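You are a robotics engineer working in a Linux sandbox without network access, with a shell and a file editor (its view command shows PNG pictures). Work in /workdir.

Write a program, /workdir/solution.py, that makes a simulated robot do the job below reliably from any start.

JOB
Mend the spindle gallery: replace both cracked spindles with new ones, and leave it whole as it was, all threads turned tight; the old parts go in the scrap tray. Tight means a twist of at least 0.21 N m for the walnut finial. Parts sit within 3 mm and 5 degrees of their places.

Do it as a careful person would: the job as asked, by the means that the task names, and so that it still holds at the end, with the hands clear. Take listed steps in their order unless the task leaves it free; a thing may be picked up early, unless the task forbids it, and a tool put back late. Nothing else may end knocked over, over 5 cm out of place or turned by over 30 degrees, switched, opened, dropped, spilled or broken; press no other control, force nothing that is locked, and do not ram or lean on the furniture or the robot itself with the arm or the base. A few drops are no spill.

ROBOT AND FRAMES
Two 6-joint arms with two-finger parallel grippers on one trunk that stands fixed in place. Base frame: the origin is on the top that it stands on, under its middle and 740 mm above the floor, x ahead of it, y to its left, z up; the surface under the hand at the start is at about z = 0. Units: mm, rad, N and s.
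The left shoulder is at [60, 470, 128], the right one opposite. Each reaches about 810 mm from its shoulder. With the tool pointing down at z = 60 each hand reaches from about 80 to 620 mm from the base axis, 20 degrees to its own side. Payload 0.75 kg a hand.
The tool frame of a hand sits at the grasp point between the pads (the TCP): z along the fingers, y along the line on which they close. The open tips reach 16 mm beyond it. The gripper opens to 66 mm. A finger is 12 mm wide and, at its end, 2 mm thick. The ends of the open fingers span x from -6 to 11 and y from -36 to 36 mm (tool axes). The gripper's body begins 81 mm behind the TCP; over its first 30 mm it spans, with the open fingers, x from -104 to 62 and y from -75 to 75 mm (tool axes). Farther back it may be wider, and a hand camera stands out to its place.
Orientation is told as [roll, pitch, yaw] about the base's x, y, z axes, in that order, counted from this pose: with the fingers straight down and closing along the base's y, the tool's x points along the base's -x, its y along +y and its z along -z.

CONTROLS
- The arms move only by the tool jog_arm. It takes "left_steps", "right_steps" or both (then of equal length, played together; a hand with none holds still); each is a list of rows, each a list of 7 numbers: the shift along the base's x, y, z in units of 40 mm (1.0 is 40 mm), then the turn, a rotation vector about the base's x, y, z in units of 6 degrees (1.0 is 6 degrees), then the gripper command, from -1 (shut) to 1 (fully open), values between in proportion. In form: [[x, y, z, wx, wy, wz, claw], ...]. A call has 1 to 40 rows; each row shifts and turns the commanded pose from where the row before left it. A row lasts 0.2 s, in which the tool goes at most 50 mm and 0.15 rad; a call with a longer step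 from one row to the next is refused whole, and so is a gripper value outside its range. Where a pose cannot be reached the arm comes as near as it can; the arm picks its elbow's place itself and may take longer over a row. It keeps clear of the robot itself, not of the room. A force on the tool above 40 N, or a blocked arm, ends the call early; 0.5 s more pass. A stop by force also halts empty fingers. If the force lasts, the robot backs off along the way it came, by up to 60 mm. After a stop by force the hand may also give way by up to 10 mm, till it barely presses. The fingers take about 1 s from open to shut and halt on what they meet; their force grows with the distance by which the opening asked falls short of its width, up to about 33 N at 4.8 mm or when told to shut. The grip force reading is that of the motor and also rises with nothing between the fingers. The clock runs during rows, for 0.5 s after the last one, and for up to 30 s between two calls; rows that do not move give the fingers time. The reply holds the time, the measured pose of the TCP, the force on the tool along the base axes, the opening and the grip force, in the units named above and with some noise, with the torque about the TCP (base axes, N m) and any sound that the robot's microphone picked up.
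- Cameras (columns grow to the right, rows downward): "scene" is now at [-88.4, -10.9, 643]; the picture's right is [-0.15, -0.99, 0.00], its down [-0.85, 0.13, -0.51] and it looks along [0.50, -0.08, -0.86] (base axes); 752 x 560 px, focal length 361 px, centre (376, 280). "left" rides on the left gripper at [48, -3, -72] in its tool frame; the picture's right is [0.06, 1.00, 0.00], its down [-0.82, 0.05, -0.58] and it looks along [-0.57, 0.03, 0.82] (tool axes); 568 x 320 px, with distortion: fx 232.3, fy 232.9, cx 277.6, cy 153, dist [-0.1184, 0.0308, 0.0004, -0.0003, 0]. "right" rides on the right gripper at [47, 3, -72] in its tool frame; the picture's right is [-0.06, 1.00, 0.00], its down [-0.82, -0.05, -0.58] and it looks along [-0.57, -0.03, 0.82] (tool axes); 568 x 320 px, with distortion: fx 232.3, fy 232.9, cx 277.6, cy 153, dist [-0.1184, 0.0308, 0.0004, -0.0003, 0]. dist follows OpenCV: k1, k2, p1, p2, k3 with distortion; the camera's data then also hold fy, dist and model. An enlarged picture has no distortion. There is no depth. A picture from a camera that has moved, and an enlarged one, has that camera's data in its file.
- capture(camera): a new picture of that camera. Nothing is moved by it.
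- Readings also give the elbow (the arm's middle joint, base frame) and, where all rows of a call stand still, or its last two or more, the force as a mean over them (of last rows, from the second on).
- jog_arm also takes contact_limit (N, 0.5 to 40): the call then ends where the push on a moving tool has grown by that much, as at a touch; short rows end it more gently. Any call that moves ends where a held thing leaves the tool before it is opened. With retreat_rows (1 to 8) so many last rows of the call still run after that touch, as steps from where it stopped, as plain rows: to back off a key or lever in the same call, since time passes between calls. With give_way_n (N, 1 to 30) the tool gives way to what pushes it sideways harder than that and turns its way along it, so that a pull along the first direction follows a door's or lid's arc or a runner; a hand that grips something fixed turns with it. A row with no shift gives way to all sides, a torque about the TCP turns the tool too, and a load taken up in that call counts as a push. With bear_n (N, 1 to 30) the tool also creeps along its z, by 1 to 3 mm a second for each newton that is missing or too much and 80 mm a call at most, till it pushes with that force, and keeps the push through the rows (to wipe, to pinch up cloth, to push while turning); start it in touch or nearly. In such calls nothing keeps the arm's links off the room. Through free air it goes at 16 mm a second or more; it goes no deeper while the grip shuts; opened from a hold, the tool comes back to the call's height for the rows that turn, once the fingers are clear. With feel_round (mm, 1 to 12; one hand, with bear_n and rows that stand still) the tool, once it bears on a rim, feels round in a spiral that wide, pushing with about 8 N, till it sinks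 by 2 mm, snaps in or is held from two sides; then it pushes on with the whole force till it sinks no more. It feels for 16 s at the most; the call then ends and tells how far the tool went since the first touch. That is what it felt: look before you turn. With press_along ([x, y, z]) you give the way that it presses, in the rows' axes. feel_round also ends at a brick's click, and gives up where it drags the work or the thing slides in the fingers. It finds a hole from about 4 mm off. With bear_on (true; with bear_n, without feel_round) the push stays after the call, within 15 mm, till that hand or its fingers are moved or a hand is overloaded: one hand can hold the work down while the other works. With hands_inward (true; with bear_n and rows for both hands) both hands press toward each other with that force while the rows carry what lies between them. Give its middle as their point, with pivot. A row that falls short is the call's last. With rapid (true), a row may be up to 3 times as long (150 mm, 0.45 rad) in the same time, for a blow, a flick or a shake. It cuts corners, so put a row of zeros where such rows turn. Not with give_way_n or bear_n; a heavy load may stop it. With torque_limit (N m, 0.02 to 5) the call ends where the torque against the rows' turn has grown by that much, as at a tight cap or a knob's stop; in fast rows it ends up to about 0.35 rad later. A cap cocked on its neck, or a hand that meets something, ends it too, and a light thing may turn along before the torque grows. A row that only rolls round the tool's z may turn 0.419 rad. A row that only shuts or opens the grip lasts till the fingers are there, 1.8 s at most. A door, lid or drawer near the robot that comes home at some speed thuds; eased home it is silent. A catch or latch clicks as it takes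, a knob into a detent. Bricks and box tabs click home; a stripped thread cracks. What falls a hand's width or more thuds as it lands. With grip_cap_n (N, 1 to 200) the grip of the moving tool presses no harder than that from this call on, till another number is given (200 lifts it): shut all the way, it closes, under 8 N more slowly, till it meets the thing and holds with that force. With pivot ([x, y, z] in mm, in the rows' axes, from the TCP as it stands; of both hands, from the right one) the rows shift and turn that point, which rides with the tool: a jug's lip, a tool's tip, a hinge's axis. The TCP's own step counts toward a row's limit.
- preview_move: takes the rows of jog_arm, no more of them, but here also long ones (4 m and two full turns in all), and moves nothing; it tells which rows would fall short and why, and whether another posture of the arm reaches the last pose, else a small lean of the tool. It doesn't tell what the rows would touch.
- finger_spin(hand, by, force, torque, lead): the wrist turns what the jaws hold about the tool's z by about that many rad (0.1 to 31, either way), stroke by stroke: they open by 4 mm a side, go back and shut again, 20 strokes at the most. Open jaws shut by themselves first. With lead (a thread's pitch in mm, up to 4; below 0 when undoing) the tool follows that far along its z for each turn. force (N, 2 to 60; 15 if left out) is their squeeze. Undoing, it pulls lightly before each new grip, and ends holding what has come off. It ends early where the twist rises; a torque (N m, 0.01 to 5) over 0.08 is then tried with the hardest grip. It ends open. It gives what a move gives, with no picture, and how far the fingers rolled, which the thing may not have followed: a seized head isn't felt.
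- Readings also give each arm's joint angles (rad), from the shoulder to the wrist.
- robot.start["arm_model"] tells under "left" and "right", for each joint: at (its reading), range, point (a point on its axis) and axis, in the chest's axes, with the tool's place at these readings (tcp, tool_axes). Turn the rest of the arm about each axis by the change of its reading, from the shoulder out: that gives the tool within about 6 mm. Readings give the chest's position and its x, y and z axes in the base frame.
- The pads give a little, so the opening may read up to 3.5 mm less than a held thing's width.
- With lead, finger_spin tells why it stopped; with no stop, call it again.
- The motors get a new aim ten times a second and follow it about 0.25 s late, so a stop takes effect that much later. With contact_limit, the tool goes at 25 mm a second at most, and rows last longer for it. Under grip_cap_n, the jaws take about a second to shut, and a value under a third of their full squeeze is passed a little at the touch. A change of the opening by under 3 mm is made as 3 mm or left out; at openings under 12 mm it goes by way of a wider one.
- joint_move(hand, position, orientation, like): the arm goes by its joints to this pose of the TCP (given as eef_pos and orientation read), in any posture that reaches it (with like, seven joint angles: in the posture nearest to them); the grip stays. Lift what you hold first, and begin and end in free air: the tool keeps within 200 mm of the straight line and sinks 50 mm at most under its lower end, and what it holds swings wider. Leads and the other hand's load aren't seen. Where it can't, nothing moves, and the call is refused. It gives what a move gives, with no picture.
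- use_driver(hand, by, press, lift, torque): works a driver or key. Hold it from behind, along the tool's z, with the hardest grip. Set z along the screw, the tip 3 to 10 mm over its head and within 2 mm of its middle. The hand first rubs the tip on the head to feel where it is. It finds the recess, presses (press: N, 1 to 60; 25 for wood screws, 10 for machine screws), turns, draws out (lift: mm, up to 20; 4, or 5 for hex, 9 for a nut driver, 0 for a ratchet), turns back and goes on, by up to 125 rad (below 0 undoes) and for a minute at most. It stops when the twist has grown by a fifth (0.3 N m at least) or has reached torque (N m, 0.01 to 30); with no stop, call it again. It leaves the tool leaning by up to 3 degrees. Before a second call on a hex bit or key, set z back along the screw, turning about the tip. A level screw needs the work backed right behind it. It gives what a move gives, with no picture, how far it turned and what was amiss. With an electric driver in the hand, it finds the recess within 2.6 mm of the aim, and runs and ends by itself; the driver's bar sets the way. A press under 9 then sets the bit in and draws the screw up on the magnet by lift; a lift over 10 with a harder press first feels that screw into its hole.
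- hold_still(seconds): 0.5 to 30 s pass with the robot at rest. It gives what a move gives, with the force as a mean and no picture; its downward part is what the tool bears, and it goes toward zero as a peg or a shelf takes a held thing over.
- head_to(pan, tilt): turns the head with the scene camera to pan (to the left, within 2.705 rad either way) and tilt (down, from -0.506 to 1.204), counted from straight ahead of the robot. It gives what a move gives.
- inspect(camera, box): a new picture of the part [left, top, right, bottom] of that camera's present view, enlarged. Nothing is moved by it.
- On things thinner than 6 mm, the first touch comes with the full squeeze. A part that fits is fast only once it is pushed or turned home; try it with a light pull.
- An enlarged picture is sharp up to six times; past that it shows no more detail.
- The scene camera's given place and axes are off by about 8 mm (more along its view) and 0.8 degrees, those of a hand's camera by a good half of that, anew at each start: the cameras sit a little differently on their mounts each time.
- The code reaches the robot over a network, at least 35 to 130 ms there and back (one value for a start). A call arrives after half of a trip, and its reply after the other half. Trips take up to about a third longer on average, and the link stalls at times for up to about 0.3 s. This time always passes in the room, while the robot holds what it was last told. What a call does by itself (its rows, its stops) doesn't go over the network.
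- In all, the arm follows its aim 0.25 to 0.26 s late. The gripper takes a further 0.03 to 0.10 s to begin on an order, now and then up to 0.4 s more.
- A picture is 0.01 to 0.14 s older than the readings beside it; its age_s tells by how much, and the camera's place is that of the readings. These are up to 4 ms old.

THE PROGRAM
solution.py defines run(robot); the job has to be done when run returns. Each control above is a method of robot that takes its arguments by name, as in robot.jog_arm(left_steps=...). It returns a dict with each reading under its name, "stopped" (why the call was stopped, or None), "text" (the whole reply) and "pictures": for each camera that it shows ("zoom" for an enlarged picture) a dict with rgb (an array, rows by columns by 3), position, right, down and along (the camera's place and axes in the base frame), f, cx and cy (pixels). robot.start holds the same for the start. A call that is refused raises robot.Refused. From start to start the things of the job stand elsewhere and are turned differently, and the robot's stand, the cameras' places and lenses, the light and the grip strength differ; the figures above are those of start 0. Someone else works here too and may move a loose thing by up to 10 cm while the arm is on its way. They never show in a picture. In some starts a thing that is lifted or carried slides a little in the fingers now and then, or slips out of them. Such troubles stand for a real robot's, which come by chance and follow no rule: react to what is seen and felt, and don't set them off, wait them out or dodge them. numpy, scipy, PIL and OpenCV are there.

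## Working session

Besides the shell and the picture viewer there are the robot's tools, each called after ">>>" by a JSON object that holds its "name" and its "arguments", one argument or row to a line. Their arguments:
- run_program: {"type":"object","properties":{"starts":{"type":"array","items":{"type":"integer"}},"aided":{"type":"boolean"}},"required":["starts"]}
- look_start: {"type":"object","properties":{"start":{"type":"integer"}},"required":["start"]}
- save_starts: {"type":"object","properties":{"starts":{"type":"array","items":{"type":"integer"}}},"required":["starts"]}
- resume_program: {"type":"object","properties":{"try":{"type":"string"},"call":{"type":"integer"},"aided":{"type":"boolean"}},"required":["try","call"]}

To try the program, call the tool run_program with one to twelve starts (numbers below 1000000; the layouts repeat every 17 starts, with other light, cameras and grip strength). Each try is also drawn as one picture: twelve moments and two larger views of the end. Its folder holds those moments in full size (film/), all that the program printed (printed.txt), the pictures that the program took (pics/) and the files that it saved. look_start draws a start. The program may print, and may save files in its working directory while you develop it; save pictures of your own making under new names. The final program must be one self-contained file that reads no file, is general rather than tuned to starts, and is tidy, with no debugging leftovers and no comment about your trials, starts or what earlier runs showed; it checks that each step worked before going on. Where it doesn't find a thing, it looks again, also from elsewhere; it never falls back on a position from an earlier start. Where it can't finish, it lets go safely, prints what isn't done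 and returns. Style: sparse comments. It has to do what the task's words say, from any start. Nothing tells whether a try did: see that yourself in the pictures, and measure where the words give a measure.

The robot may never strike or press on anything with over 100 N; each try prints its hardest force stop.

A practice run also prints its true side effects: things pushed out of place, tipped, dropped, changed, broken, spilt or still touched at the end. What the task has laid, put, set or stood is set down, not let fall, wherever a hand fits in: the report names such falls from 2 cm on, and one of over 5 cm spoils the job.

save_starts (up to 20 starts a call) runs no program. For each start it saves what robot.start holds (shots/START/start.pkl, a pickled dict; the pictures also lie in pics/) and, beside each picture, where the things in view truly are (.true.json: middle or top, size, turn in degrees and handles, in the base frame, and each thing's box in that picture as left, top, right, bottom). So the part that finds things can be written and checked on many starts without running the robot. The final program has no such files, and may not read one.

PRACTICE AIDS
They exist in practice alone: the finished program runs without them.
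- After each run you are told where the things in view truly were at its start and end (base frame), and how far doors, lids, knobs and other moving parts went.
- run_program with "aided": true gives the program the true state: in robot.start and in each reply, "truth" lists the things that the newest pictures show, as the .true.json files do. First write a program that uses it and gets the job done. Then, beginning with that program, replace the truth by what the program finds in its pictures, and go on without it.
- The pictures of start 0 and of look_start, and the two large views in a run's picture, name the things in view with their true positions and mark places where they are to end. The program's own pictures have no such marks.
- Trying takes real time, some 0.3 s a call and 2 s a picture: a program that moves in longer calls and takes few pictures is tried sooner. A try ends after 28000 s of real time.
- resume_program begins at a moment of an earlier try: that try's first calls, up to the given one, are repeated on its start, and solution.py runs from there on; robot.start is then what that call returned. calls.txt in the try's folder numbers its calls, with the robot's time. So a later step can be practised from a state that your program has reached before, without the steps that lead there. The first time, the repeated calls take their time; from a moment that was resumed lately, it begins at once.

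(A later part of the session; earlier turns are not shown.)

```bash
cd /workdir; cat src/c_arm.py; cat src/e_hand.py
```

```text
# ---------------------------------------------------------------- arms

JOINTS = [0, 1, 3, 4, 5, 6]
OPEN_WIDTH, WRIST_REACH, INWARD_LIMIT, BACKWARD_LIMIT = 66.0, 594.0, 1.342, 0.4
STIFFNESS = np.array([100, 95, 250, 45, 45, 10.0])


class Hand(Node):
    """The true tool frame. Its parameters are the errors of the joint readings."""

    def __init__(self, arm):
        super().__init__(arm.side + " hand")
        self.arm, self.error = arm, np.zeros(6)

    def basis(self):
        return self.arm.forward(self.arm.q + self.error, True)[1]

    def nudge(self, d):
        self.error = self.error + d
        self.T = self.arm.forward(self.arm.q + self.error)


class Arm:
    """One arm. Its poses are true ones: the readings, plus joint errors that the cameras measure.

    Each joint trails its command by a sag, plus or minus a friction band according to the way it moves.
    """

    def __init__(self, robot, side, belief):
        self.robot, self.side, self.belief = robot, side, belief
        start = robot.start
        model, chest = start["arm_model"][side], np.array(start["chest position"], float)
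        self.q0, self.limits = np.array(model["at"])[JOINTS], np.array(model["range"])[JOINTS]
        self.limits[0, 1] = min(self.limits[0, 1], INWARD_LIMIT)
        self.points, self.axes = np.array(model["point"])[JOINTS] + chest, unit(np.array(model["axis"])[JOINTS])
        self.tool0 = pose(model["tcp"] + chest, Rotation.from_matrix(np.array(model["tool_axes"]).T).as_matrix())
        self.shoulder, self.spin = self.points[1], np.sign(self.axes[5] @ self.tool0[:3, 2])
        self.bias, self.friction = np.zeros(6), np.ones(6)
        self.doubt = np.tile(np.diag([0.005, 0.2]) ** 2, (6, 1, 1))
        self.claw, self.load = 1.0, 0.0
        self.hand, self.q = Hand(self), self.q0
        belief.loosen(self.hand, np.diag(np.array([1.0, 1.2, 1.5, 2.0, 2.0, 2.0]) * DEG) ** 2)
        self.take(start)
        self.command, self.adrift = self.aim(self.q), True
        self.lens = inv(self.read) @ camera_pose(start["pictures"][side])
        self.camera = Node(side + " camera", self.lens.copy(), parent=self.hand)
        belief.loosen(self.camera, spread(5, 0.45, 0.45))

    @property
    def error(self):
        return self.hand.error

    @property
    def twist(self):
        """The wrist's angle about the tool's z."""
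        return self.spin * self.q[5]

    def forward(self, q, jacobian=False, links=6):
        T, axes, points = np.eye(4), [], []
        for a, p, d in zip(self.axes[:links], self.points, q - self.q0):
            axes.append(T[:3, :3] @ a)
            points.append(apply(T, p))
            R = turn(a * d)
            T = T @ pose(p - R @ p, R)
        T = T @ self.tool0 if links == 6 else T
        if jacobian:
            return T, np.vstack([np.cross(axes, T[:3, 3] - points).T, np.transpose(axes)])
        return T

    def seed(self, T):
        """Joint angles near this pose, with the elbow up and the wrist unflipped."""
        d = T[:3, 3] - 200 * T[:3, 2] - self.shoulder
        azimuth = np.arctan2(d[1], d[0])
        x, _, z = T[:3, 2] @ turn(UP * azimuth)
        q = np.array([azimuth * self.axes[0, 2], 0.3, 1.2, 0, np.arctan2(-z, x), 0])
        F = self.forward(q, True)
        q[5] = F[1][3:, 5] @ rotvec(T[:3, :3] @ F[0][:3, :3].T)
        return q

    def inverse(self, T, q=None):
        q = self.seed(T) if q is None else q
        for _ in range(40):
            F, J = self.forward(q, True)
            e = np.r_[T[:3, 3] - F[:3, 3], 200 * rotvec(T[:3, :3] @ F[:3, :3].T)]
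            if np.abs(e).max() < 0.005:
                break
            J[3:] *= 200
            d = np.linalg.solve(J.T @ J + 4 * np.eye(6), J.T @ e)
            q = q + d * min(1, 0.4 / np.abs(d).max())
        return q

    def stretch(self, T):
        return np.linalg.norm(T[:3, 3] - 200 * T[:3, 2] - self.shoulder)

    def solve(self, T):
        """The joint readings for this pose, or None if it is out of reach."""
        if self.stretch(T) > WRIST_REACH:
            return None
        q = self.inverse(T)
        if np.linalg.norm(self.forward(q)[:3, 3] - T[:3, 3]) > 1:
            return None
        q = q - self.error
        q[5] = wrap(q[5])
        return q if self.margin(q) > 0.015 else None

    def spare(self, T):
        """By about how many mm a pose is within reach."""
        q = self.solve(T)
        return 0.0 if q is None else min(2 * (WRIST_REACH - self.stretch(T)), 400 * (self.margin(q) - 0.015))

    def margin(self, q):
        """How far the nearest joint is from a limit or from an awkward posture."""
        return min((q - self.limits[:, 0]).min(), (self.limits[:, 1] - q).min(), q[1] + 0.95, q[2] - 0.15, q[4] - 0.15)

    def azimuth(self, p):
        return np.arctan2(p[1] - self.shoulder[1], p[0] - self.shoulder[0])

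    def parts(self, q=None, width=None):
        """Point clouds of the hand's parts, the forearm and the upper arm."""
        q = (self.q if q is None else q) + self.error
        T = self.forward(q)
        elbow = self.forward(q, links=2)
        ends = [apply(T, [0, 0, -200]), apply(elbow, self.points[2]), self.shoulder + 0.0]
        ends[2] = 0.4 * ends[1] + 0.6 * ends[2]
        ball = 45 * np.vstack([np.eye(3), -np.eye(3)])
        links = [(np.linspace(a, b, 7)[:, None] + ball).reshape(-1, 3) for a, b in zip(ends, ends[1:])]
        return [apply(T, P) for P in hand_parts(round(self.width if width is None else width))] + links

    def take(self, reply):
        s = self.side
        R = Rotation.from_euler("xyz", reply[s + "_orientation"]).as_matrix() @ np.diag([-1.0, 1, -1])
        self.read = pose(reply[s + "_eef_pos"], R)
        q = self.inverse(self.read, np.array(reply[s + "_joint angles"])[JOINTS])
        moved = np.abs(q - self.q)
        self.belief.loosen(self.hand, np.diag(0.003 ** 2 * (moved + moved[1:3].sum()) + 0.0005 ** 2))
        self.q, self.width = q, reply[s + "_width"]
        self.force = np.array(reply.get(s + "_mean force", reply[s + "_force"]))
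        self.torque = np.array(reply[s + "_torque"])
        self.hand.T = self.forward(self.q + self.error)

    def lag(self, q):
        """Each joint's sag under gravity and its friction band, in rad, and the Jacobian."""
        T, J = self.forward(q, True)
        hand = np.cross(J[3:].T, 200 * T[:3, 2])[:, 2] / 100
        wrist = J[2] / 100 - hand
        camera = np.cross(J[3:].T, T[:3, 0])[:, 2]
        sag = [0, 5.4, 1.5, 0, 0, 0] * wrist + [0, 1.8, 0.3, 3, 1.8, 0] * hand + [0, 2.5, -2, -2, -2, 0] * camera
        band = np.array([1.7, 5.8 + 3.0 * abs(wrist[1] + 0.35 * hand[1]), 4.3, 1.8, 4.5, 1.2])
        return sag * 1e-3, band * 1e-3, J

    def aim(self, q, way=0.0, push=(0, 0, 0)):
        """The command under which the joints, moving that way, read q while the hand pushes with that force."""
        sag, band, J = self.lag(q)
        give = J[:3].T @ (push + UP * self.load) / 1000 / STIFFNESS
        return self.forward(q + sag + way * band * self.friction + self.bias + give)

    def anchor(self):
        """Make the command exactly known again, in free air."""
        if self.adrift:
            self.command = self.aim(self.q)
            angles = Rotation.from_matrix(self.command[:3, :3] @ np.diag([-1.0, 1, -1])).as_euler("xyz")
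            try:
                self.take(self.robot.joint_move(hand=self.side, position=self.command[:3, 3].tolist(),
                                                orientation=angles.tolist(), like=np.insert(self.q, 2, 0).tolist()))
                self.adrift = False
            except self.robot.Refused:
                pass

    def rows_to(self, T):
        d, w = T[:3, 3] - self.command[:3, 3], rotvec(T[:3, :3] @ self.command[:3, :3].T)
        n = int(max(1, np.ceil(np.linalg.norm(d) / 48), np.ceil(np.linalg.norm(w) / 0.145)))
        self.command = T
        return [[*(d / n / 40), *(w / n / (6 * DEG)), self.claw]] * n

    def still(self, count):
        return [[0] * 6 + [self.claw]] * count

    def jog(self, rows, **options):
        """Gives the reason for a stop, or None."""
        for i in range(0, len(rows), 40):
            reply = self.robot.jog_arm(**{self.side + "_steps": rows[i:i + 40]}, **options)
            self.take(reply)
            stopped = reply["stopped"] or ("out of reach" if "out of reach" in reply["text"] else None)
            if stopped:
                self.command, self.adrift = self.aim(self.q), True
            if self.load and self.claw == -1 and self.width < 3:
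                raise Trouble(f"the {self.side} hand has lost its load")
            if stopped:
                break
        return stopped

    def play(self, path, push=(0, 0, 0), learn=True, **options):
        """Run through these joint readings, leading each joint by its friction; then let the friction go slack."""
        rows, last, way, before = [], self.q, np.zeros(6), self.q
        for q in path:
            going = (np.sign(q - last) == way) | (np.abs(q - last) > 0.0012)
            way, last = np.where(going, np.sign(q - last), way), np.where(going, q, last)
            rows += self.rows_to(self.aim(last, way, push))
        rows += self.still(3)
        rows += self.rows_to(self.aim(last, 0.0, push))
        stopped = self.jog(rows + self.still(1), **options)
        self.doubt += np.diag([0.0007, 0.01]) ** 2 + np.diag([0.003, 0.02]) ** 2 * np.abs(self.q - before).sum()
        if learn and not stopped:
            self.learn(last, way)
        return stopped

    def learn(self, q, way):
        """Correct each joint's offset and friction by how far it ended from q, moving that way."""
        band = self.lag(q)[1]
        for j in np.flatnonzero(way):
            h = np.array([1.0, way[j] * band[j]])
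            gain = self.doubt[j] @ h / (h @ self.doubt[j] @ h + 0.002 ** 2)
            bias, friction = np.array([self.bias[j], self.friction[j]]) + gain * (q[j] - self.q[j])
            self.bias[j], self.friction[j] = np.clip(bias, -0.03, 0.03), np.clip(friction, 0.4, 2.0)
            self.doubt[j] -= np.outer(gain, h @ self.doubt[j])

    def line(self, A, B, q, step, last_step):
        """Joint readings along a straight line, slowing down at its end."""
        d = B[:3, 3] - A[:3, 3]
        w = rotvec(B[:3, :3] @ A[:3, :3].T)
        length = max(np.linalg.norm(d), 300 * np.linalg.norm(w), 1e-6)
        left, size = [0.0], min(step, last_step)
        while left[-1] + 1.3 * size < length:
            left.append(left[-1] + size)
            size = min(step, size * 1.7)
        path = []
        for s in 1 - np.array(left[::-1]) / length:
            q = self.inverse(pose(A[:3, 3] + s * d, turn(s * w) @ A[:3, :3]), q + self.error) - self.error
            path.append(q)
        return path

    def move(self, *goals, step=12.0, **options):
        path, A = [self.q], self.hand.T
        for B in goals:
            path += self.line(A, B, path[-1], step, 2.0 if B is goals[-1] else step / 2)
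            A = B
        return self.play(path[1:], **options)

    def swing(self, *goals, **options):
        """Through these joint readings on straight lines in joint space."""
        path = [self.q]
        for q in goals:
            a = path[-1]
            n = max(1, int(np.ceil((np.abs(q - a) / [0.07, 0.07, 0.1, 0.11, 0.11, 0.12]).max())))
            s = np.arange(1, n + 1) / n if q is not goals[-1] else np.r_[np.arange(1, n) / n, 1 - 0.45 / n, 1 - 0.15 / n, 1]
            path += [a + k * (q - a) for k in s]
        return self.play(path[1:], **options)

    def home(self, T, tolerance=0.7, step=6.0):
        """Go to T, and correct by the readings till the hand is that near."""
        for _ in range(6):
            miss = self.hand.at - T[:3, 3]
            if np.hypot(*miss[:2]) < tolerance and abs(miss[2]) < 1.5 * tolerance + 0.3 and \
                    np.linalg.norm(rotvec(self.hand.T[:3, :3] @ T[:3, :3].T)) < 0.008 * tolerance + 0.002:
                break
            stopped = self.move(T, step=step)
            if stopped:
                raise Trouble(f"the {self.side} hand was stopped: {stopped}")

    def touch_down(self, depth):
        """Sink in short steps till something bears the hand. Tells whether that was within this depth."""
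        start = self.hand.T
        while start[2, 3] - self.hand.at[2] < depth:
            z = self.hand.at[2]
            if self.move(shifted(start, UP * (z - start[2, 3] - 4)), step=1.5, learn=False) or z - self.hand.at[2] < 0.9:
                return True
        return False

    def press(self, force):
        """Bear down with this force where the hand stands, through the joints' own softness."""
        goal, start = self.aim(self.q, 0.0, -UP * force), self.command
        d, w = goal[:3, 3] - start[:3, 3], rotvec(goal[:3, :3] @ start[:3, :3].T)
        rows = [self.rows_to(pose(start[:3, 3] + k * d, turn(k * w) @ start[:3, :3]))[0] for k in np.arange(1, 6) / 5]
        return self.jog(rows + self.still(1))

    def roll(self, angle, step=0.14, **options):
        """Turn about the tool's z."""
        n = int(np.ceil(abs(angle) / step))
        z = self.command[:3, 2]
        self.command = self.command @ pose(yaw=angle)
        return self.jog([[0, 0, 0, *(z * angle / n / (6 * DEG)), self.claw]] * n + self.still(2), **options)

    def grip(self, width, **options):
        """Ask for this opening; 0 shuts."""
        self.claw = float(np.clip(2 * width / OPEN_WIDTH - 1, -1, 1))
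        self.jog(self.still(2), **options)
        return self.width


# ---------------------------------------------------------------- handling

WEIGHT = {"finial": 0.15, "handrail": 1.2, "spindle": 0.15, "gallery": 4.6}
OPENING = {"finial": 55, "handrail": 55, "spindle": 36}
PAD_MIDDLE, LOWEST_LEAN = 2.5, 36 * DEG


def grasp_at(p, yaw, lean=0.0, short=0.0):
    """The tool pose with the middle of the pads at p, or so much short of it."""
    return tool_pose(p, yaw, lean) @ pose([-PAD_MIDDLE, 0, -short])


def upright_at(in_hand, p, yaw):
    """The tool pose, with this yaw, that holds a round part upright at p."""
    back = inv(in_hand)
    return pose(p, yaw=yaw - tool_yaw(back)) @ back


def laid(part, in_hand):
    """The pose, over the origin, in which a part held that way is put down; and that in which it then rests."""
    tool = inv(in_hand)
    axis, lean = unit(np.cross(tool[:3, 2], -UP)), lean_of(tool)
    rest = np.pi / 2 * ((lean + 34 * DEG) // (np.pi / 2))
    down = np.clip(rest, lean - LOWEST_LEAN, lean + LOWEST_LEAN)
    return [on_bench(part, pose(R=turn(axis * angle))) for angle in (down, rest)]


class Handler(Finder):
    """Taking, passing on and putting down."""

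    def settle(self, arm, thing, goal, tolerance):
        """Correct the hand till the camera sees it at the pose that goal() gives."""
        for _ in range(3):
            self.find(arm, thing)
            miss = arm.hand.at - goal()[:3, 3]
            arm.home(goal(), tolerance)
            print("   miss", miss, arm.hand.at - goal()[:3, 3])  #D
            if np.linalg.norm(miss) < 3 * tolerance:
                break

    def reach_for(self, arm, thing, grasp, width, tolerance=1.0):
        """Come along the fingers, which keeps a thing in the camera's view; the last stretch straight down if it stands."""
        def start(height):
            return shifted(grasp(), -height * grasp()[:3, 2] * [1, 1, 0] * (height > 50 or thing in self.strays))

        self.park(self.other(arm))
        arm.grip(width)
        self.travel(arm, self.above(arm, start(100), 100))
        self.find(arm, thing)
        arm.home(self.above(arm, start(41), 41), 2.0, 12.0)
        self.find(arm, thing)
        arm.move(shifted(start(25), UP * 25), grasp(), step=5.0)
        self.settle(arm, thing, grasp, tolerance)

    def shut_on(self, arm, thing, size):
        width = arm.grip(0)
        if not size - 5 < width < size + 2:
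            arm.grip(size + 18)
            raise Trouble(f"the fingers closed to {width:.0f} mm at the {thing.name}")

    def take(self, arm, part, G, size):
        """Pick up a part; G is the tool's pose in the part's frame, size the part's width there."""
        self.reach_for(arm, part, lambda: part.world @ G, OPENING[part.name], 0.7)
        self.shut_on(arm, part, size)
        self.own(arm, part)
        self.lift(arm, 135 if part.name == "spindle" else 42)

    def own(self, arm, part):
        """From now on the part rides in this hand; a spindle counts its held end as its top."""
        root = part.chain()[-1]
        if root in self.placed:
            self.belief.loosen(root, flat(1, 0.5))
        part.attach(arm.hand)
        if part.name == "spindle" and inv(part.T)[2, 3] < 40:
            part.T = part.T @ rolled(part, np.pi)
        self.forget(part)
        self.badly_held = self.misfit = None
        self.belief.reset(part, in_fingers(part, 1.0, 1.5, 0.7 * (part is self.rail)))
        arm.load = WEIGHT[part.name]

    def let_go(self, arm, part, width, parent, T):
        arm.press(0)
        arm.grip(width)
        self.disown(arm, part, parent, T)

    def disown(self, arm, part, parent, T):
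        part.parent, part.T, arm.load = parent, T, 0.0
        self.belief.fix(part)
        if parent is None:
            self.placed = self.placed + [part]
        self.belief.loosen(part.chain()[-1], flat(1.5, 0.7 * (part is not self.finial or parent is not None)))

    # ------------------------------------------------------------ from hand to hand

    def meetings(self, giver, part, grasps):
        """Poses at which one hand can hold a part out to the other, each with the grasp that this one takes."""
        taker, mine = self.other(giver), inv(part.T)
        toward = unit(taker.shoulder - giver.shoulder)
        hand = apply(mine, np.vstack(hand_parts(round(giver.width))))
        ways = []
        for rank, G, size in grasps:
            apart = unit(mine[:3, 2] - G[:3, 2])
            if apart @ mine[:3, 2] > 0.5 and cdist(hand, apply(G, np.vstack(hand_parts(60)))).min() > 14:
                side = unit(np.cross(apart, mine[:3, 2] + 0.01 * mine[:3, 0]))
                R = np.array([toward, -UP, np.cross(UP, toward)]).T @ np.array([apart, np.cross(side, apart), side])
                for angle in turns(0, 20):
                    M = pose(R=turn(toward * angle) @ R) @ pose(-(mine[:3, 3] + G[:3, 3]) / 2)
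                    tools = np.array([M @ mine, M @ G])
                    if tools[:, 2, 2].max() < 0.1:
                        ways.append((rank + (tools[:, 2, 2] + 0.3 * tools[:, 2, 0]).sum() / 2, M, G, size))
        for _, M, G, size in sorted(ways, key=lambda way: way[0])[:150]:
            for z, x, y in grid((240, 290, 400, 500), (250, 200, 320), (-40, 20, -100)):
                T = shifted(M, (x, y, z))
                q = taker.solve(T @ G)
                if q is not None and abs(q[5]) < 2.8 and all(taker.spare(T @ G @ pose(-UP * d)) > 16 for d in (0, 80)):
                    yield T @ mine, G, size

    def hand_over(self, giver, part, grasps):
        taker = self.other(giver)
        self.park(taker)
        T, G, size = self.choose(giver, self.meetings(giver, part, grasps), lambda T, *_: T, giver.width, (), 0, 30)
        print("   meet", T[:3, 3], T[:3, 2], (T @ part.T @ G)[:3, 2], G[:3, 3], G[:3, 2])  #D

        def grasp(short=0.0):
            return part.world @ G @ pose(-UP * short)

        self.travel(giver, T)
        self.check_hold(giver, part, 2, 3)
        taker.grip(60)
        self.travel(taker, grasp(80))
        self.look(taker, part)
        taker.move(grasp(30))
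        self.look(taker, part)
        taker.move(grasp(), step=5)
        self.settle(taker, part, grasp, 1.5)
        self.shut_on(taker, part, size)
        giver.load = 0.0
        self.own(taker, part)
        giver.grip(giver.width + 28)
        giver.move(giver.hand.T @ pose(-UP * 45), step=6)
        self.park(giver)

    # ------------------------------------------------------------ onto the bench

    def free_spots(self, arms, part, reserved):
        """Places for a part on bare bench top within reach of these arms, the best first."""
        things = [t for t in self.placed if t is not part] + list(reserved)
        low, tall = room_map(things, 3), room_map(things, 78)
        long = part is self.rail
        foot = grid(np.linspace(-150, 150, 21), (-16, 16), [0.0]) if long else np.zeros((0, 3))
        foot = np.vstack([foot, grid((-20, 20), (-40, 0, 40), [0.0])])
        body = grid(np.linspace(-95, 95, 5), np.linspace(-75, 75, 5), [0.0])
        centres = grid(np.arange(70, 520, 10.0), np.arange(-400, 400, 10.0), [0.0])
        out = (centres[:, None] - [arm.shoulder for arm in arms])[..., :2]
        reach = np.linalg.norm(out, axis=2)
        ok = ((reach > 260) & (reach < 410 + 100 * len(arms)) & (out[..., 0] > reach * np.cos(INWARD_LIMIT - 0.08))).all(1)
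        centres, stretch = centres[ok], np.maximum(reach[ok] - 510, 0).sum(1)
        found = []
        for yaw in np.arange(0, 180, 10 if long else 30) * DEG:
            P, Q = (centres[:, None] + apply(pose(yaw=yaw), points) for points in (foot, body))
            room = np.minimum(on_map(low, P).min(1), on_map(tall, Q).min(1) + 5)
            uv = self.plain.project(np.hstack([P, Q]))
            bare = (self.plain.read(self.bare, uv) / 255 * self.plain.sees(uv)).mean(1)
            cost = 0.3 * np.linalg.norm(centres - self.base.at, axis=1) + stretch - 6 * np.minimum(room, 45) - 600 * bare
            found += [(c, p, yaw) for c, p, r, g in zip(cost, centres, room, bare) if r > 14 and g > 0.6]
        return [pose(p, yaw=yaw) for _, p, yaw in sorted(found, key=lambda f: f[0])[:400]]

    def spot_for(self, arm, part, in_hand, user, reserved=()):
        """Where an arm can lay down a part that it holds that way, for the user arm to take up later."""
        down, rest = laid(part, in_hand)
        spots = [spot @ pose(yaw=k * np.pi) for spot in self.free_spots({arm, user}, part, reserved) for k in (0, 1)]
        if part is self.finial and tilt_of(rest) > 1:  # its top toward the arm, so that the next grasp can stand it up
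            spots = [spot for spot in spots if (spot @ rest)[:3, 2] @ heading(user.azimuth(spot[:3, 3])) < -0.6]
        return self.choose(arm, [(spot,) for spot in spots], lambda spot: spot @ down @ inv(in_hand), 55, [part], 25, 15)[0]

    def put_aside(self, arm, part, user, reserved=()):
        self.park(self.other(arm))
        spot = self.spot_for(arm, part, part.T, user, reserved)
        print("   spot", spot[:3, 3], yaw_of(spot) / DEG)  #D
        self.travel(arm, self.above(arm, spot @ laid(part, part.T)[0] @ inv(part.T), 40))
        self.belief.loosen(part, in_fingers(part, 2, 2))
        self.find(arm, part)
        down, rest = laid(part, part.T)
        arm.home(shifted(spot @ down @ inv(part.T), UP * 18), 1.5)
        touched = arm.touch_down(35)
        print("   down", part.at)  #D
        if not touched or apply(part.world, surface(part))[:, 2].min() > 14:
            raise Trouble(f"the {part.name} does not come down on the bench")
        spot = part.world @ inv(down)
        self.let_go(arm, part, 54, None, pose(spot[:3, 3] * [1, 1, 0], yaw=yaw_of(spot)) @ rest)
        self.belief.loosen(arm.hand, np.diag([0, 0.006, 0.006, 0, 0, 0]) ** 2)
        self.lift(arm, 45)
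        if arm is user and tilt_of(down) < 3 * DEG:
            return self.find(arm, part)
        self.strays = self.strays + [part]
        if not self.examine(part):
            raise Trouble(f"the {part.name} has not stayed where it was put")
```

```bash
cd /workdir; cat src/f_job.py
```

```text
# ---------------------------------------------------------------- the job

FINIAL_GRIP, RAIL_GRIP, COLLAR_GRIP = 22.5, 20.0, 104.0
LEANS = [a * DEG for a in (0, 10, 20, 30, -10)]
ROLL_LIMIT = 2.85
PITCH, SURELY_ON, THREAD_LENGTH = 1.25, 6.9, 7.5
TIGHT = 0.37  # N m as the motors read it, friction included
MOST_STEPS, MOST_TROUBLES = 90, 8


class Repair(Handler):
    def __init__(self, robot):
        super().__init__(robot)
        self.cracked, self.spares, self.stud_arm = [], [], self.left
        self.home = np.eye(4)
        self.in_doubt, self.tight, self.done = True, False, False
        for arm in self.arms:
            self.find_fingers(arm, robot.start["pictures"][arm.side])

    # ------------------------------------------------------------ what is where

    def back_off(self, arm):
        """Take the hand up and out of the way, with what it still holds."""
        for part in self.held(arm):
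            if arm.width < 3:
                part.attach(None)
                self.belief.fix(part)
                arm.load = 0.0
                say("LOST", part.name, part.at, arm.hand.at)  #D
        if self.held(arm):
            self.unthread(arm)
        elif arm.claw == -1:
            arm.press(0)
            arm.grip(arm.width + 20)
        if not self.held(arm) and self.clearance(arm, arm.q) < 20:
            arm.move(arm.hand.T @ pose(-UP * 45), step=5.0, learn=False)
        if arm.hand.at[2] < 250:
            self.lift(arm, 270 - arm.hand.at[2])

    def take_stock(self):
        """Clear the hands away and see afresh where everything is."""
        arms = sorted(self.arms, key=lambda a: len(self.held(a)))
        for arm in arms:
            self.back_off(arm)
        self.park(*arms)
        self.overview()
        before = self.base.T
        for thing in [self.base, self.holder, self.tray, self.leaflet] + [p for p in self.parts if p.parent is None]:
            found = self.locate(thing)
            if not found and thing in self.cracked:  # the gallery can be mended without it
                self.parts.remove(thing)
            elif not found and thing is not self.leaflet:
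                raise Trouble(f"the {thing.name} is nowhere to be seen")
            if thing is self.base and np.linalg.norm(thing.at - before[:3, 3]) > 25:
                self.home = thing.T @ inv(before) @ self.home
        for part in self.strays:
            self.settle_stray(part)
        for arm in self.arms:
            for part in self.held(arm):
                self.check_hold(arm, part, 5, 12)
        self.in_doubt = False

    def settle_stray(self, part):
        """A part that has come to rest in its right place needs no picking up."""
        at = apply(inv(self.base.world), part.at) - UP * RAIL_TOP
        inside = apply(inv(self.tray.world), apply(part.world, surface(part)))
        if part is self.finial and np.linalg.norm(at - UP * 6) < 6:
            part.attach(self.base, self.base.world @ pose(UP * (RAIL_TOP + at[2])))
            self.belief.reset(part, spread(0, 0, 0, 1.5))
            self.forget(part)
        elif part in self.cracked and (np.abs(inside.mean(0)) < [60, 90, 30]).all() and inside[:, 2].max() < 45:
            part.attach(self.tray)
            self.belief.reset(part, flat(3, 2))
            self.forget(part)

    def gallery_box(self):
        return apply(self.base.world, grid((-160, 160), (-50, 50), (0, 180)))

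    def survey(self):
        """Measure the gallery, and find the two new spindles in their holder."""
        self.fit([self.view(around=self.gallery_box())], self.group(self.base))
        spares = [Node("spindle", pose((x, y, HOLDER_TOP - TENON)), SPINDLE, self.holder) for x, y in HOLDER_SLOTS]
        for view in self.views_of(apply(self.holder.world, grid((-100, 100), (-50, 50), (0, 130)))):
            self.fit([view], [self.holder])
            shares = {}
            for spare in spares:
                outline = Outline(view, [spare])
                offset, clear = outline.search(view.project(outline.placed(outline.P)), 2.0)
                shares[spare] = ((np.abs(offset) < 2.0) & (clear > 0.25)).sum() / max(40, len(offset))
            print("   spares", np.array(list(shares.values())))  #D
            best = sorted(spares, key=shares.get)[-2:]
            if shares[best[0]] > 0.55:
                break
        else:
            raise Trouble("there are no two new spindles to be seen")
        self.spares, self.parts = best, self.parts + best
        self.fit([view], self.group(self.holder))
        arm = min(self.arms, key=lambda a: self.upright_reach(a, self.base.at))
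        self.stud_arm = self.other(arm)
        if self.hover(self.gallery_box(), 250, arms=[arm]):
            self.look(arm, self.base)

    def find_cracked(self):
        """The two spindles that are greyer than the others."""
        for view in self.views_of(self.gallery_box()):
            self.fit([view], self.group(self.base))
            warmth = {}
            for spindle in self.spindles.values():
                P = apply(spindle.world, grid((-3, 0, 3), (-3, 0, 3), np.arange(30, 112, 6.0)))
                uv = view.project(P)
                seen = view.sees(uv) & ~hidden(P, view.camera.at, [t for t in self.group(self.base) if t is not spindle])
                if seen.sum() > 10:
                    r, _, b = view.read(view.smooth, uv[seen]).T + 4
                    warmth[spindle] = np.median(np.log(r / b))
            print("   warmth", np.array(list(warmth.values())))  #D
            order = sorted(warmth, key=warmth.get)
            if len(order) > 3 and np.argmax(np.diff([warmth[s] for s in order])) == 1:
                self.cracked = order[:2]
                for spindle in self.cracked:
                    spindle.colour = "weathered"
                return
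        raise Trouble("the cracked spindles cannot be told from the sound ones")

    def check_result(self):
        for view in self.views_of(self.gallery_box()):
            fit = self.fit([view], self.group(self.base))
            if fit and all(fit.agrees(part) for part in self.group(self.base)):
                self.done = True
                return self.park(*self.arms)
        raise Trouble("the gallery does not look whole")

    # ------------------------------------------------------------ the gallery

    def upright_reach(self, arm, p):
        """By how many mm the arm can work upright over the place p."""
        out = (p - arm.shoulder)[..., :2]
        reach = np.linalg.norm(out, axis=-1)
        inward = np.arccos(out[..., 0] / reach) - arm.error[0]
        return np.minimum(np.minimum(533 - reach, reach - 230), (INWARD_LIMIT - 0.015 - inward) * reach)

    def spare_reach(self, arm, shift=0.0):
        """By how many mm the work on a gallery shifted that way is within reach, with this arm at the stud."""
        slots = [x for x in SLOTS if self.spindles[x] in self.cracked and not self.swapped()]
        return np.min([self.upright_reach(arm, self.base.at + shift)] +
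                      [self.upright_reach(self.left, self.slot(x) + shift) + 110 for x in slots], axis=0)

    def carry_gallery(self, arm, shift, swing=0.0):
        """Take the whole gallery by its finial, or else its stud, and set it down a little further on."""
        base = self.base
        top, size = (UP * (RAIL_TOP + FINIAL_GRIP), 33) if self.finial.parent is base else (UP * (STUD_TOP + 8), 8)

        def grasp(yaw, lean):
            return grasp_at(base.at + top, yaw, lean, 8 * np.sin(lean))

        options = ((yaw, lean * DEG) for lean in (0, 8, 16, 24, 32) for yaw in turns(arm.azimuth(base.at))
                   if arm.spare(shifted(grasp(yaw + swing, lean * DEG), shift + UP * 25)) > 8)
        option = self.choose(arm, options, grasp, size + 22, [self.finial, base], 25, 1.5)
        self.reach_for(arm, base, lambda: grasp(*option), size + 22)
        self.shut_on(arm, base, size)
        start = arm.hand.T
        end = shifted(about(base.at, UP * swing) @ start, shift)
        try:
            arm.load = WEIGHT[base.name]
            arm.move(shifted(start, UP * 10), step=2.0, learn=False)
            arm.move(shifted(end, UP * 10), step=4.0, learn=False)
            arm.move(end, step=1.5, learn=False)
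        finally:
            arm.load = 0.0
            moved = arm.hand.T @ inv(start) @ shifted(base.T, top)
            base.T = pose(moved[:3, 3] * [1, 1, 0], yaw=yaw_of(moved))
            self.belief.loosen(base, flat(4, 3))
        arm.move(shifted(end, -UP * 2), step=1.5, learn=False)
        arm.grip(size + 25)
        self.lift(arm, 45)
        self.find(arm, base)
        print("   carried", shift, base.at, yaw_of(base.T) / DEG)  #D

    def free_shifts(self, shifts, swing=0.0):
        """Those of these shifts that take the gallery past everything else."""
        room = room_map([t for t in self.placed if t is not self.base], 3)
        outline = np.vstack([grid(np.linspace(-150, 150, 16), (-22, 22), [0.0]), grid((-126, -98, 98, 126), (-48, 48), [0.0])])
        gaps = [on_map(room, apply(self.base.world @ pose(yaw=k * swing), outline) + k * shifts[:, None]).min(1)
                for k in (0, 0.25, 0.5, 0.75, 1)]
        return shifts[np.min(gaps, axis=0) >= np.minimum(20, gaps[0] - 2)]

    def bring_within_reach(self):
        shifts = self.free_shifts(grid(np.arange(-160, 161, 5.0), np.arange(-160, 161, 5.0), [0.0]))
        arms = self.arms if self.finial.parent is self.base else [self.stud_arm]
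        ways = [(shift, arm) for arm in arms for shift in shifts[self.spare_reach(arm, shifts) > 25]]
        if not ways:
            raise Trouble("the gallery cannot be brought within reach")
        shift, self.stud_arm = min(ways, key=lambda way: np.linalg.norm(way[0]))
        if shift.any():
            self.carry_gallery(self.stud_arm, shift)

    def way_home(self):
        return self.home[:3, 3] - self.base.at, wrap(yaw_of(self.home) - yaw_of(self.base.T))

    def put_back(self):
        shift, swing = self.way_home()
        shifts = self.free_shifts(shift * np.linspace(0.85, 0.25, 7)[:, None], swing)
        if not len(shifts):
            raise Trouble("the gallery's way back is not free")
        self.carry_gallery(self.stud_arm, shifts[0], swing)

    # ------------------------------------------------------------ the finial

    def finial_grasp(self, arm, twist, offset=0.0):
        T = tool_pose(self.finial.at + UP * FINIAL_GRIP, arm.azimuth(self.finial.at))
        q = arm.solve(T)
        if q is None:
            raise OutOfReach("the finial is out of reach")
        return T @ pose(yaw=twist - arm.spin * q[5]) @ pose([-offset, 0, 0])

    def finial_height(self):
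        return apply(inv(self.base.world), self.finial.at)[2] - RAIL_TOP

    def regrip(self, arm, twist, offset=0.0):
        """Take the finial on its stud afresh, with the wrist at this angle."""
        if np.linalg.norm(arm.hand.at - self.finial.at - UP * FINIAL_GRIP) > 12:
            self.reach_for(arm, self.finial, lambda: self.finial_grasp(arm, 0.0, offset), 55)
        elif arm.claw == -1:
            arm.press(0)
            arm.grip(52)
        if abs(twist - arm.twist) > 0.05:
            arm.roll(twist - arm.twist, 0.4)
        self.belief.loosen(self.finial, spread(0, 0, 0, 0.1))
        self.belief.loosen(self.base, flat(1.0, 1.0))
        self.settle(arm, self.finial, lambda: self.finial_grasp(arm, twist, offset), 0.8)
        self.shut_on(arm, self.finial, 33)

    def stroke(self, arm, angle, step, torque, force=3.5):
        """Turn the finial on its stud, bearing down so that the gallery stays put."""
        arm.press(force)
        before = arm.twist
        angle = np.clip(angle, -37 * step, 37 * step)  # one call, as each call takes the twist it starts with for zero
        stopped = arm.roll(angle, step, torque_limit=torque)
        self.finial.T = shifted(self.finial.T, UP * PITCH * (before - arm.twist) / (2 * np.pi))
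        print("   stroke %.2f" % self.finial_height(), self.base.at, "%.1f" % (yaw_of(self.base.T) / DEG), arm.torque, "%.2f" % arm.twist)  #D
        return stopped

    def comes_off(self, arm):
        """Pull a little, and see whether the finial leaves the gallery behind."""
        finial, base = self.finial, self.base
        arm.press(0)
        self.belief.loosen(finial, spread(0, 0, 0, 0.5))
        self.belief.loosen(base, flat(1.0, 1.0))
        self.find(arm, base)
        before, start, saved = self.finial_height(), arm.hand.T, self.belief.save()
        self.own(arm, finial)
        self.lift(arm, 8)
        rise = arm.hand.at[2] - start[2, 3]
        base.T = shifted(base.T, UP * rise / 2)
        self.belief.loosen(base, spread(1, 0.5, 1, 4))
        self.belief.loosen(finial, spread(0, 0, 0, 2))
        seen = self.look(arm, base)
        print("   pull", before, self.finial_height(), rise, base.at)  #D
        if seen and self.finial_height() > before + 3 and base.at[2] < 2:
            base.T = pose(base.at * [1, 1, 0], yaw=yaw_of(base.T))
            self.belief.reset(base, flat(1.5, 0.5))
            return True
        arm.load = 0.0
        arm.move(shifted(start, -UP * 4), step=2.0, learn=False)
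        self.belief.restore(saved)
        return False

    def unscrew(self):
        arm = self.stud_arm
        self.regrip(arm, 0.0, PAD_MIDDLE)
        self.stroke(arm, -1.0, 0.05, 0.6, 5)
        for _ in range(16):
            self.regrip(arm, ROLL_LIMIT)
            height = self.finial_height()
            last = height > SURELY_ON - 0.3
            angle = ROLL_LIMIT + arm.twist
            self.stroke(arm, -(angle if last else min(angle, (SURELY_ON - height) / PITCH * 2 * np.pi)), 0.3, 0.2)
            if last and self.comes_off(arm):
                return self.lift(arm, 20)
        raise Trouble("the finial does not come off")

    def set_finial_aside(self, arm):
        """Stand it on the bench, leaving room for the handrail."""
        rail, user, reserved = self.rail, self.stud_arm, []
        if rail.parent is self.base and not self.swapped():
            reserved = [Node(rail.name, self.spot_for(user, rail, inv(grasp_at(UP * RAIL_GRIP, 0.0)), user), RAIL)]
        self.put_aside(arm, self.finial, user, reserved)

    def lower_in(self, arm, part, seat, over, top, watch, depth=5.0, then=None):
        """Lower a held part past the height at which it meets its seat. over(h) holds it h above the seat."""
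        lead = np.zeros(3)

        def offset():
            return part.at - apply(self.base.world, seat)

        for attempt in range(8):
            for _ in range(3):
                arm.home(shifted(over(top + 2.5), lead), 0.45)
                watch()
                if np.hypot(*(offset() - lead)[:2]) < 0.6 and abs(offset()[2] - top - 2.5) < 1.5:
                    break
            before = offset()  #D
            arm.move(shifted(over(top - depth), lead), step=1.2, learn=False)
            if then:
                then(attempt)
            self.belief.loosen(part, in_fingers(part, 0.5, 0.7, 0.2))
< truncated lines 308-397 >
...])

        end = np.pi * (abs(wrap(tool_yaw(self.base.world @ inv(rail.T)) - arm.azimuth(self.base.at))) > 2.7)
        self.park(self.other(arm))
        self.travel(arm, self.above(arm, over(30, 60 * np.sign(apply(inv(self.base.world), arm.shoulder)[1])), 20))
        self.belief.loosen(rail, in_fingers(rail, 2, 1.5, 0.3))
        self.find(arm, self.base)
        if not self.well_held(rail):
            return
        arm.move(self.above(arm, over(30), 12), over(33))
        for top in (STUD_TOP - RAIL_SEAT, TENON):
            self.lower_in(arm, rail, UP * RAIL_SEAT, over, top, watch, 6)
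        self.push_home(arm, rail, pose(UP * RAIL_SEAT, yaw=end), over, watch)
        truth(self.robot, "base", "handrail")  #D

    def push_home(self, arm, part, seat, over, watch):
        """Bring a part that has entered its seat all the way down, see that it is, and let go."""
        for force in (4, 8, 14):
            arm.move(over(-2), step=1.5, learn=False)
            arm.press(force)
            self.belief.loosen(part, in_fingers(part, 0.7, 0.7))
            watch()
            off = inv(self.base.world @ seat) @ part.world
            print("   home", part.name, off[:3, 3], tilt_of(off) / DEG)  #D
            if off[2, 3] < 2.2 and tilt_of(off) < (1.2 if part is self.rail else 4) * DEG:
                self.let_go(arm, part, OPENING[part.name], self.base, seat)
                return self.lift(arm, 45)
        self.misfit = part
        raise Trouble(f"the {part.name} does not go all the way down")

    # ------------------------------------------------------------ the spindles

    def slot(self, x):
        return apply(self.base.world, [x, 0, BASE_TOP - TENON])

    def empty_slots(self):
        filled = [p.T[0, 3] for p in self.parts if p.name == "spindle" and p.parent is self.base]
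        return [x for x in SLOTS if x not in filled]

    def aslant_first(self, options):
        """Options that begin with a yaw; those go first from which the camera sees past the neighbouring spindles."""
        return sorted(options, key=lambda o: abs(wrap(o[0] - yaw_of(self.base.T), np.pi)) < 28 * DEG)

    def collar_grasp(self, foot, part, leans=LEANS):
        """The yaw and lean with which the left hand holds a spindle that stands there."""
        p = foot + UP * COLLAR_GRIP
        options = self.aslant_first([(yaw, lean) for lean in leans for yaw in turns(self.left.azimuth(p), 10)])
        return self.choose(self.left, options, lambda *o: grasp_at(p, *o), 36, [part], 30, 8)

    def pull(self, part, leans=LEANS):
        yaw, lean = self.collar_grasp(part.at, part, leans)
        self.take(self.left, part, grasp_at(UP * COLLAR_GRIP, yaw - yaw_of(part.world), lean), 18)

    def take_spare(self):
        """Take a new spindle with a lean that also suits the slot it is meant for."""
        part, leans = next(s for s in self.spares if s.parent is self.holder), list(LEANS)
        while True:
            _, lean = self.collar_grasp(self.slot(self.empty_slots()[0]), part, leans)
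            with contextlib.suppress(OutOfReach):
                self.collar_grasp(part.at, part, [lean])
                break
            leans.remove(lean)
        self.pull(part, [lean])

    def scrap(self, part):
        arm, tray = self.right, self.tray

        def lying(across, end, height):
            T = tray.world @ pose([across, 0, 13.5 + height], yaw=end) @ LYING @ pose(-middle(part))
            return min((T @ pose(yaw=a) @ inv(part.T) for a in turns(0, 2)), key=lean_of)

        def free(*option):
            P = apply(lying(*option) @ part.T, surface(part))
            return all(thing.distance(P).min() > 1 for thing in self.group(tray))

        ends = sorted((-np.pi / 2, np.pi / 2), key=lambda a: abs(wrap(tool_yaw(lying(0, a, 0)) - arm.azimuth(tray.at))))
        places = itertools.product((0, 10, 20), (0, 0.4, -0.4), (-17, 17, -28, 28, 0), ends)
        options = ((x, end + swing, height) for height, swing, x, end in places if free(x, end + swing, height))
        self.park(self.left)
        across, end, height = self.choose(arm, options, lying, 27, [part], 25, 3)
        self.travel(arm, lying(across, end, height + 80))
        self.belief.loosen(part, in_fingers(part, 2, 3))
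        self.find(arm, tray)
        arm.home(lying(across, end, height + 16), 1.5)
        self.find(arm, tray)
        arm.move(lying(across, end, height + 2), step=2.0, learn=False)
        print("   down", apply(inv(tray.world), apply(part.world, middle(part))))  #D
        self.let_go(arm, part, 27, tray, inv(tray.world) @ part.world)
        self.belief.loosen(part, spread(8, 0, 5, 1.5))
        self.lift(arm, 60)
        if not self.look(arm, part):
            part.attach(None)
            raise Trouble("the spindle is not to be seen in the tray")

    def insert(self, part):
        arm, x = self.left, self.empty_slots()[0]
        self.park(self.right)
        yaw, = self.choose(arm, self.aslant_first([(y,) for y in turns(arm.azimuth(self.slot(x)), 5)]),
                           lambda y: upright_at(part.T, self.slot(x), y), 36, [part], 30, 8)

        def over(height):
            return upright_at(part.T, self.slot(x) + UP * height, yaw)

        def watch():
            around = apply(part.world, grid((-45, 45), (-45, 45), (0, 20)))
            self.find(arm, self.base, around, [self.view(around=np.vstack([around, around + UP * 70]))])

        self.travel(arm, self.above(arm, over(TENON), 130))
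        self.belief.loosen(part, in_fingers(part, 2, 2))
        self.find(arm, self.base)
        arm.move(self.above(arm, over(TENON), 115), self.above(arm, over(TENON), 35))
        watch()
        arm.move(over(TENON + 15), over(TENON + 5))
        seat = pose([x, 0, BASE_TOP - TENON])
        self.lower_in(arm, part, seat[:3, 3], over, TENON, watch, 6)
        self.push_home(arm, part, seat, over, watch)

    # ------------------------------------------------------------ parts that lie or are held the wrong way

    def grasps(self, arm, part):
        """Ways for an arm to hold a part: a rank (0 suits its next use), the tool's pose in its frame, its width."""
        mine = arm is self.stud_arm
        if part is self.finial:
            return [(3 * (not mine) + abs(lean) / 30, tool_pose(middle(part), yaw, lean * DEG) @ pose(-UP * 6), 33)
                    for lean in (0, 10, -10, 20, -20, 32, -32, 52, -52, 70, -70, 90) for yaw in turns()]
        if part is self.rail:
            faces = zip((0, 4, 8, 4) if mine else (8, 0, 4, 0), range(4), (32, 18, 32, 18))
            return [(rank + abs(abs(x) - (0 if mine else 60)) / 60 + abs(lean) / 30,
                     rolled(part, k * np.pi / 2) @ grasp_at((x, 0, 9), end, lean * DEG, 11), size)
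                    for rank, k, size in faces for x in (0, 60, -60, 105, -105)
                    for end in (0, np.pi) for lean in (0, 18, -18, 34)]
        ranks = {54: 2, 101.5: 1} if arm is self.left else {54: 0, 101.5: 1}
        kinds = [(rank + abs(slant) / 20, height, (90 + slant) * DEG * side, 7.5) for height, rank in ranks.items()
                 for slant in (0, 18, -18, 33, -33) for side in ((1, -1) if height > 54 else (1,))]
        if arm is self.left:
            kinds.append((0, COLLAR_GRIP, self.collar_grasp(self.slot(self.empty_slots()[0]), part)[1], 0))
        return [(rank, rolled(part, end) @ grasp_at(UP * height, yaw, lean, short), 18)
                for rank, height, lean, short in kinds for end in (0, np.pi) for yaw in turns()]

    def pick_up(self, part):
        ways, tips = {arm: [] for arm in self.arms}, np.vstack(hand_parts(OPENING[part.name])[:2])
        for arm in self.arms:
            for rank, G, size in self.grasps(arm, part):
                T = part.world @ G
                sunk = max(0.0, 1 - apply(T, tips)[:, 2].min())
                if lean_of(T) < 42 * DEG and abs(T[2, 1]) < 0.3 and sunk < 4:
                    cost = rank + 0.5 * lean_of(T) + 3 * abs(T[2, 1]) + 0.05 * abs(wrap(tool_yaw(T) - arm.azimuth(part.at)))
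                    ways[arm].append((cost, G @ pose(-UP * sunk / np.cos(lean_of(T))), size))
            ways[arm].sort(key=lambda way: way[0])
        for arm in sorted((arm for arm in self.arms if ways[arm]), key=lambda arm: ways[arm][0][0]):
            try:
                _, G, size = self.choose(arm, ways[arm], lambda _, G, size: part.world @ G, OPENING[part.name], [part], 25, 6)
            except OutOfReach:
                continue
            say("   pick", arm.side, part.name, G[:3, 3], G[:3, 2], "lean %.0f" % (lean_of(part.world @ G) / DEG))  #D
            return self.take(arm, part, G, size)
        self.make_room(part)

    def make_room(self, part):
        """Move the gallery away from a part that neither hand can get at."""
        at, base = apply(part.world, middle(part)), self.base
        shifts = self.free_shifts(np.array([size * heading(a) for size in (0, 30, 45, 60) for a in turns()]))
        shifts = shifts[self.upright_reach(self.stud_arm, base.at + shifts) > -30]
        gaps = base.distance(at - shifts)
        P = apply(part.world, surface(part))
        rides = P[:, 2].min() > 4 and base.distance(P).min() < 25
        if rides or not base.distance(at[None])[0] + 10 < gaps.max(initial=0) < 190:
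            raise Trouble(f"neither hand can get at the {part.name}")
        say("   make room", shifts[gaps.argmax()], base.distance(at[None]), gaps.max())  #D
        self.carry_gallery(self.stud_arm, shifts[gaps.argmax()])
        self.in_doubt = True

    def pass_on(self, arm, part):
        self.hand_over(arm, part, self.grasps(self.other(arm), part))

    # ------------------------------------------------------------ the order of work

    def swapped(self):
        gone = [s.parent is self.tray or s not in self.parts for s in self.cracked]
        return bool(gone) and all(gone) and not self.empty_slots()

    def well_held(self, part):
        """Whether the finial or the handrail sits straight enough in the fingers to go on the stud."""
        tool, (lean, offset) = inv(part.T), (6, 4) if part is self.finial else (12, 20)
        print("   held", part.name, "%.1f" % (lean_of(tool) / DEG), tool[:3, 3])  #D
        return lean_of(tool) < lean * DEG and np.hypot(*tool[:2, 3]) < offset

    def step_with(self, arm, part):
        """What is to be done with a part in this hand."""
        if self.badly_held is part:
            return self.pass_on, arm, part
        from_above, fits = lean_of(inv(part.T)) < 50 * DEG, part is not self.misfit
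        due = fits and self.swapped() and arm is self.stud_arm and self.spare_reach(arm) > 0 and self.well_held(part)
        if part is self.finial:
            return (self.start_thread if due and self.rail.parent is self.base else self.set_finial_aside), arm
        if part is self.rail and arm is self.stud_arm and from_above:
            return (self.seat_rail, arm) if due else (self.put_aside, arm, part, arm)
        if part in self.spares and arm is self.left and from_above and fits:
            return self.insert, part
        if part in self.cracked and arm is self.right:
            return self.scrap, part
        return self.pass_on, arm, part

    def next_step(self):
        """What is to be done next, as a method and its arguments."""
        base, rail, finial = self.base, self.rail, self.finial
        if self.in_doubt or not self.spares:
            return (self.take_stock if self.in_doubt else self.survey),
        for arm in self.arms:
            for part in self.held(arm):
                return self.step_with(arm, part)
        if self.strays:
            return self.pick_up, self.strays[0]
        if self.tight:
            shift, swing = self.way_home()
            return (self.put_back if np.linalg.norm(shift) > 30 or abs(swing) > 15 * DEG else self.check_result),
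        if self.spare_reach(self.stud_arm) < (13 if finial.parent is base and not self.cracked else 0):
            return self.bring_within_reach,
        if not self.swapped():
            if finial.parent is base:
                return self.unscrew,
            if rail.parent is base:
                return self.take_rail,
            if not self.cracked:
                return self.find_cracked,
            old = [s for s in self.cracked if s.parent is base]
            return (self.pull, old[0]) if old else (self.take_spare,)
        if rail.parent is not base:
            return self.take_rail,
        return (self.screw_down,) if finial.parent is base else (self.pick_up, finial)

    def undone(self):
        old = sum(s.parent is not self.tray for s in self.cracked) if self.cracked else 2
        points = {f"{old} cracked spindle(s) not in the scrap tray": old,
                  "new spindles not in the gallery": not self.spares or any(s.parent is not self.base for s in self.spares),
                  "handrail not on the gallery": self.rail.parent is not self.base,
                  "finial not screwed tight": not self.tight,
                  "gallery not seen whole and in its place": not self.done}
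        return [point for point, is_open in points.items() if is_open]

    def give_up(self):
        """Put down what the hands hold, and take them away."""
        for arm in self.arms:
                self.back_off(arm)
                for part in self.held(arm):
                    self.put_aside(arm, part, arm)
                for part in self.held(arm):
                    arm.touch_down(arm.hand.at[2])
                    self.let_go(arm, part, OPEN_WIDTH, None, part.world)
                self.back_off(arm)
                self.park(arm)
        print("Not done:", "; ".join(self.undone()))

    def work(self):
        """Go step by step; after any trouble, see afresh how things stand and go on from there."""
        troubles = 0
        for _ in range(MOST_STEPS):
            self.chosen = []
            try:
                step, *arguments = self.next_step()
                print("STEP", step.__name__, self.robot.n)  #D
                checkpoint(self, "%03d_%s" % (self.robot.n, step.__name__))  #D
                step(*arguments)
            except Exception as trouble:
                print("Trouble:", trouble)
                say("TROUBLE", self.robot.n, step.__name__, repr(trouble))  #D
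                print(traceback.format_exc())  #D
                self.in_doubt, self.shunned, troubles = True, self.shunned + self.chosen, troubles + 1
                if isinstance(trouble, OutOfReach):
                    self.badly_held = next((part for arm in self.arms for part in self.held(arm)), None)
            if self.done or troubles > MOST_TROUBLES:
                break
        if self.undone():
            say("GIVING UP", self.undone())  #D
            self.give_up()


def run(robot):
    Repair(robot).work()
```

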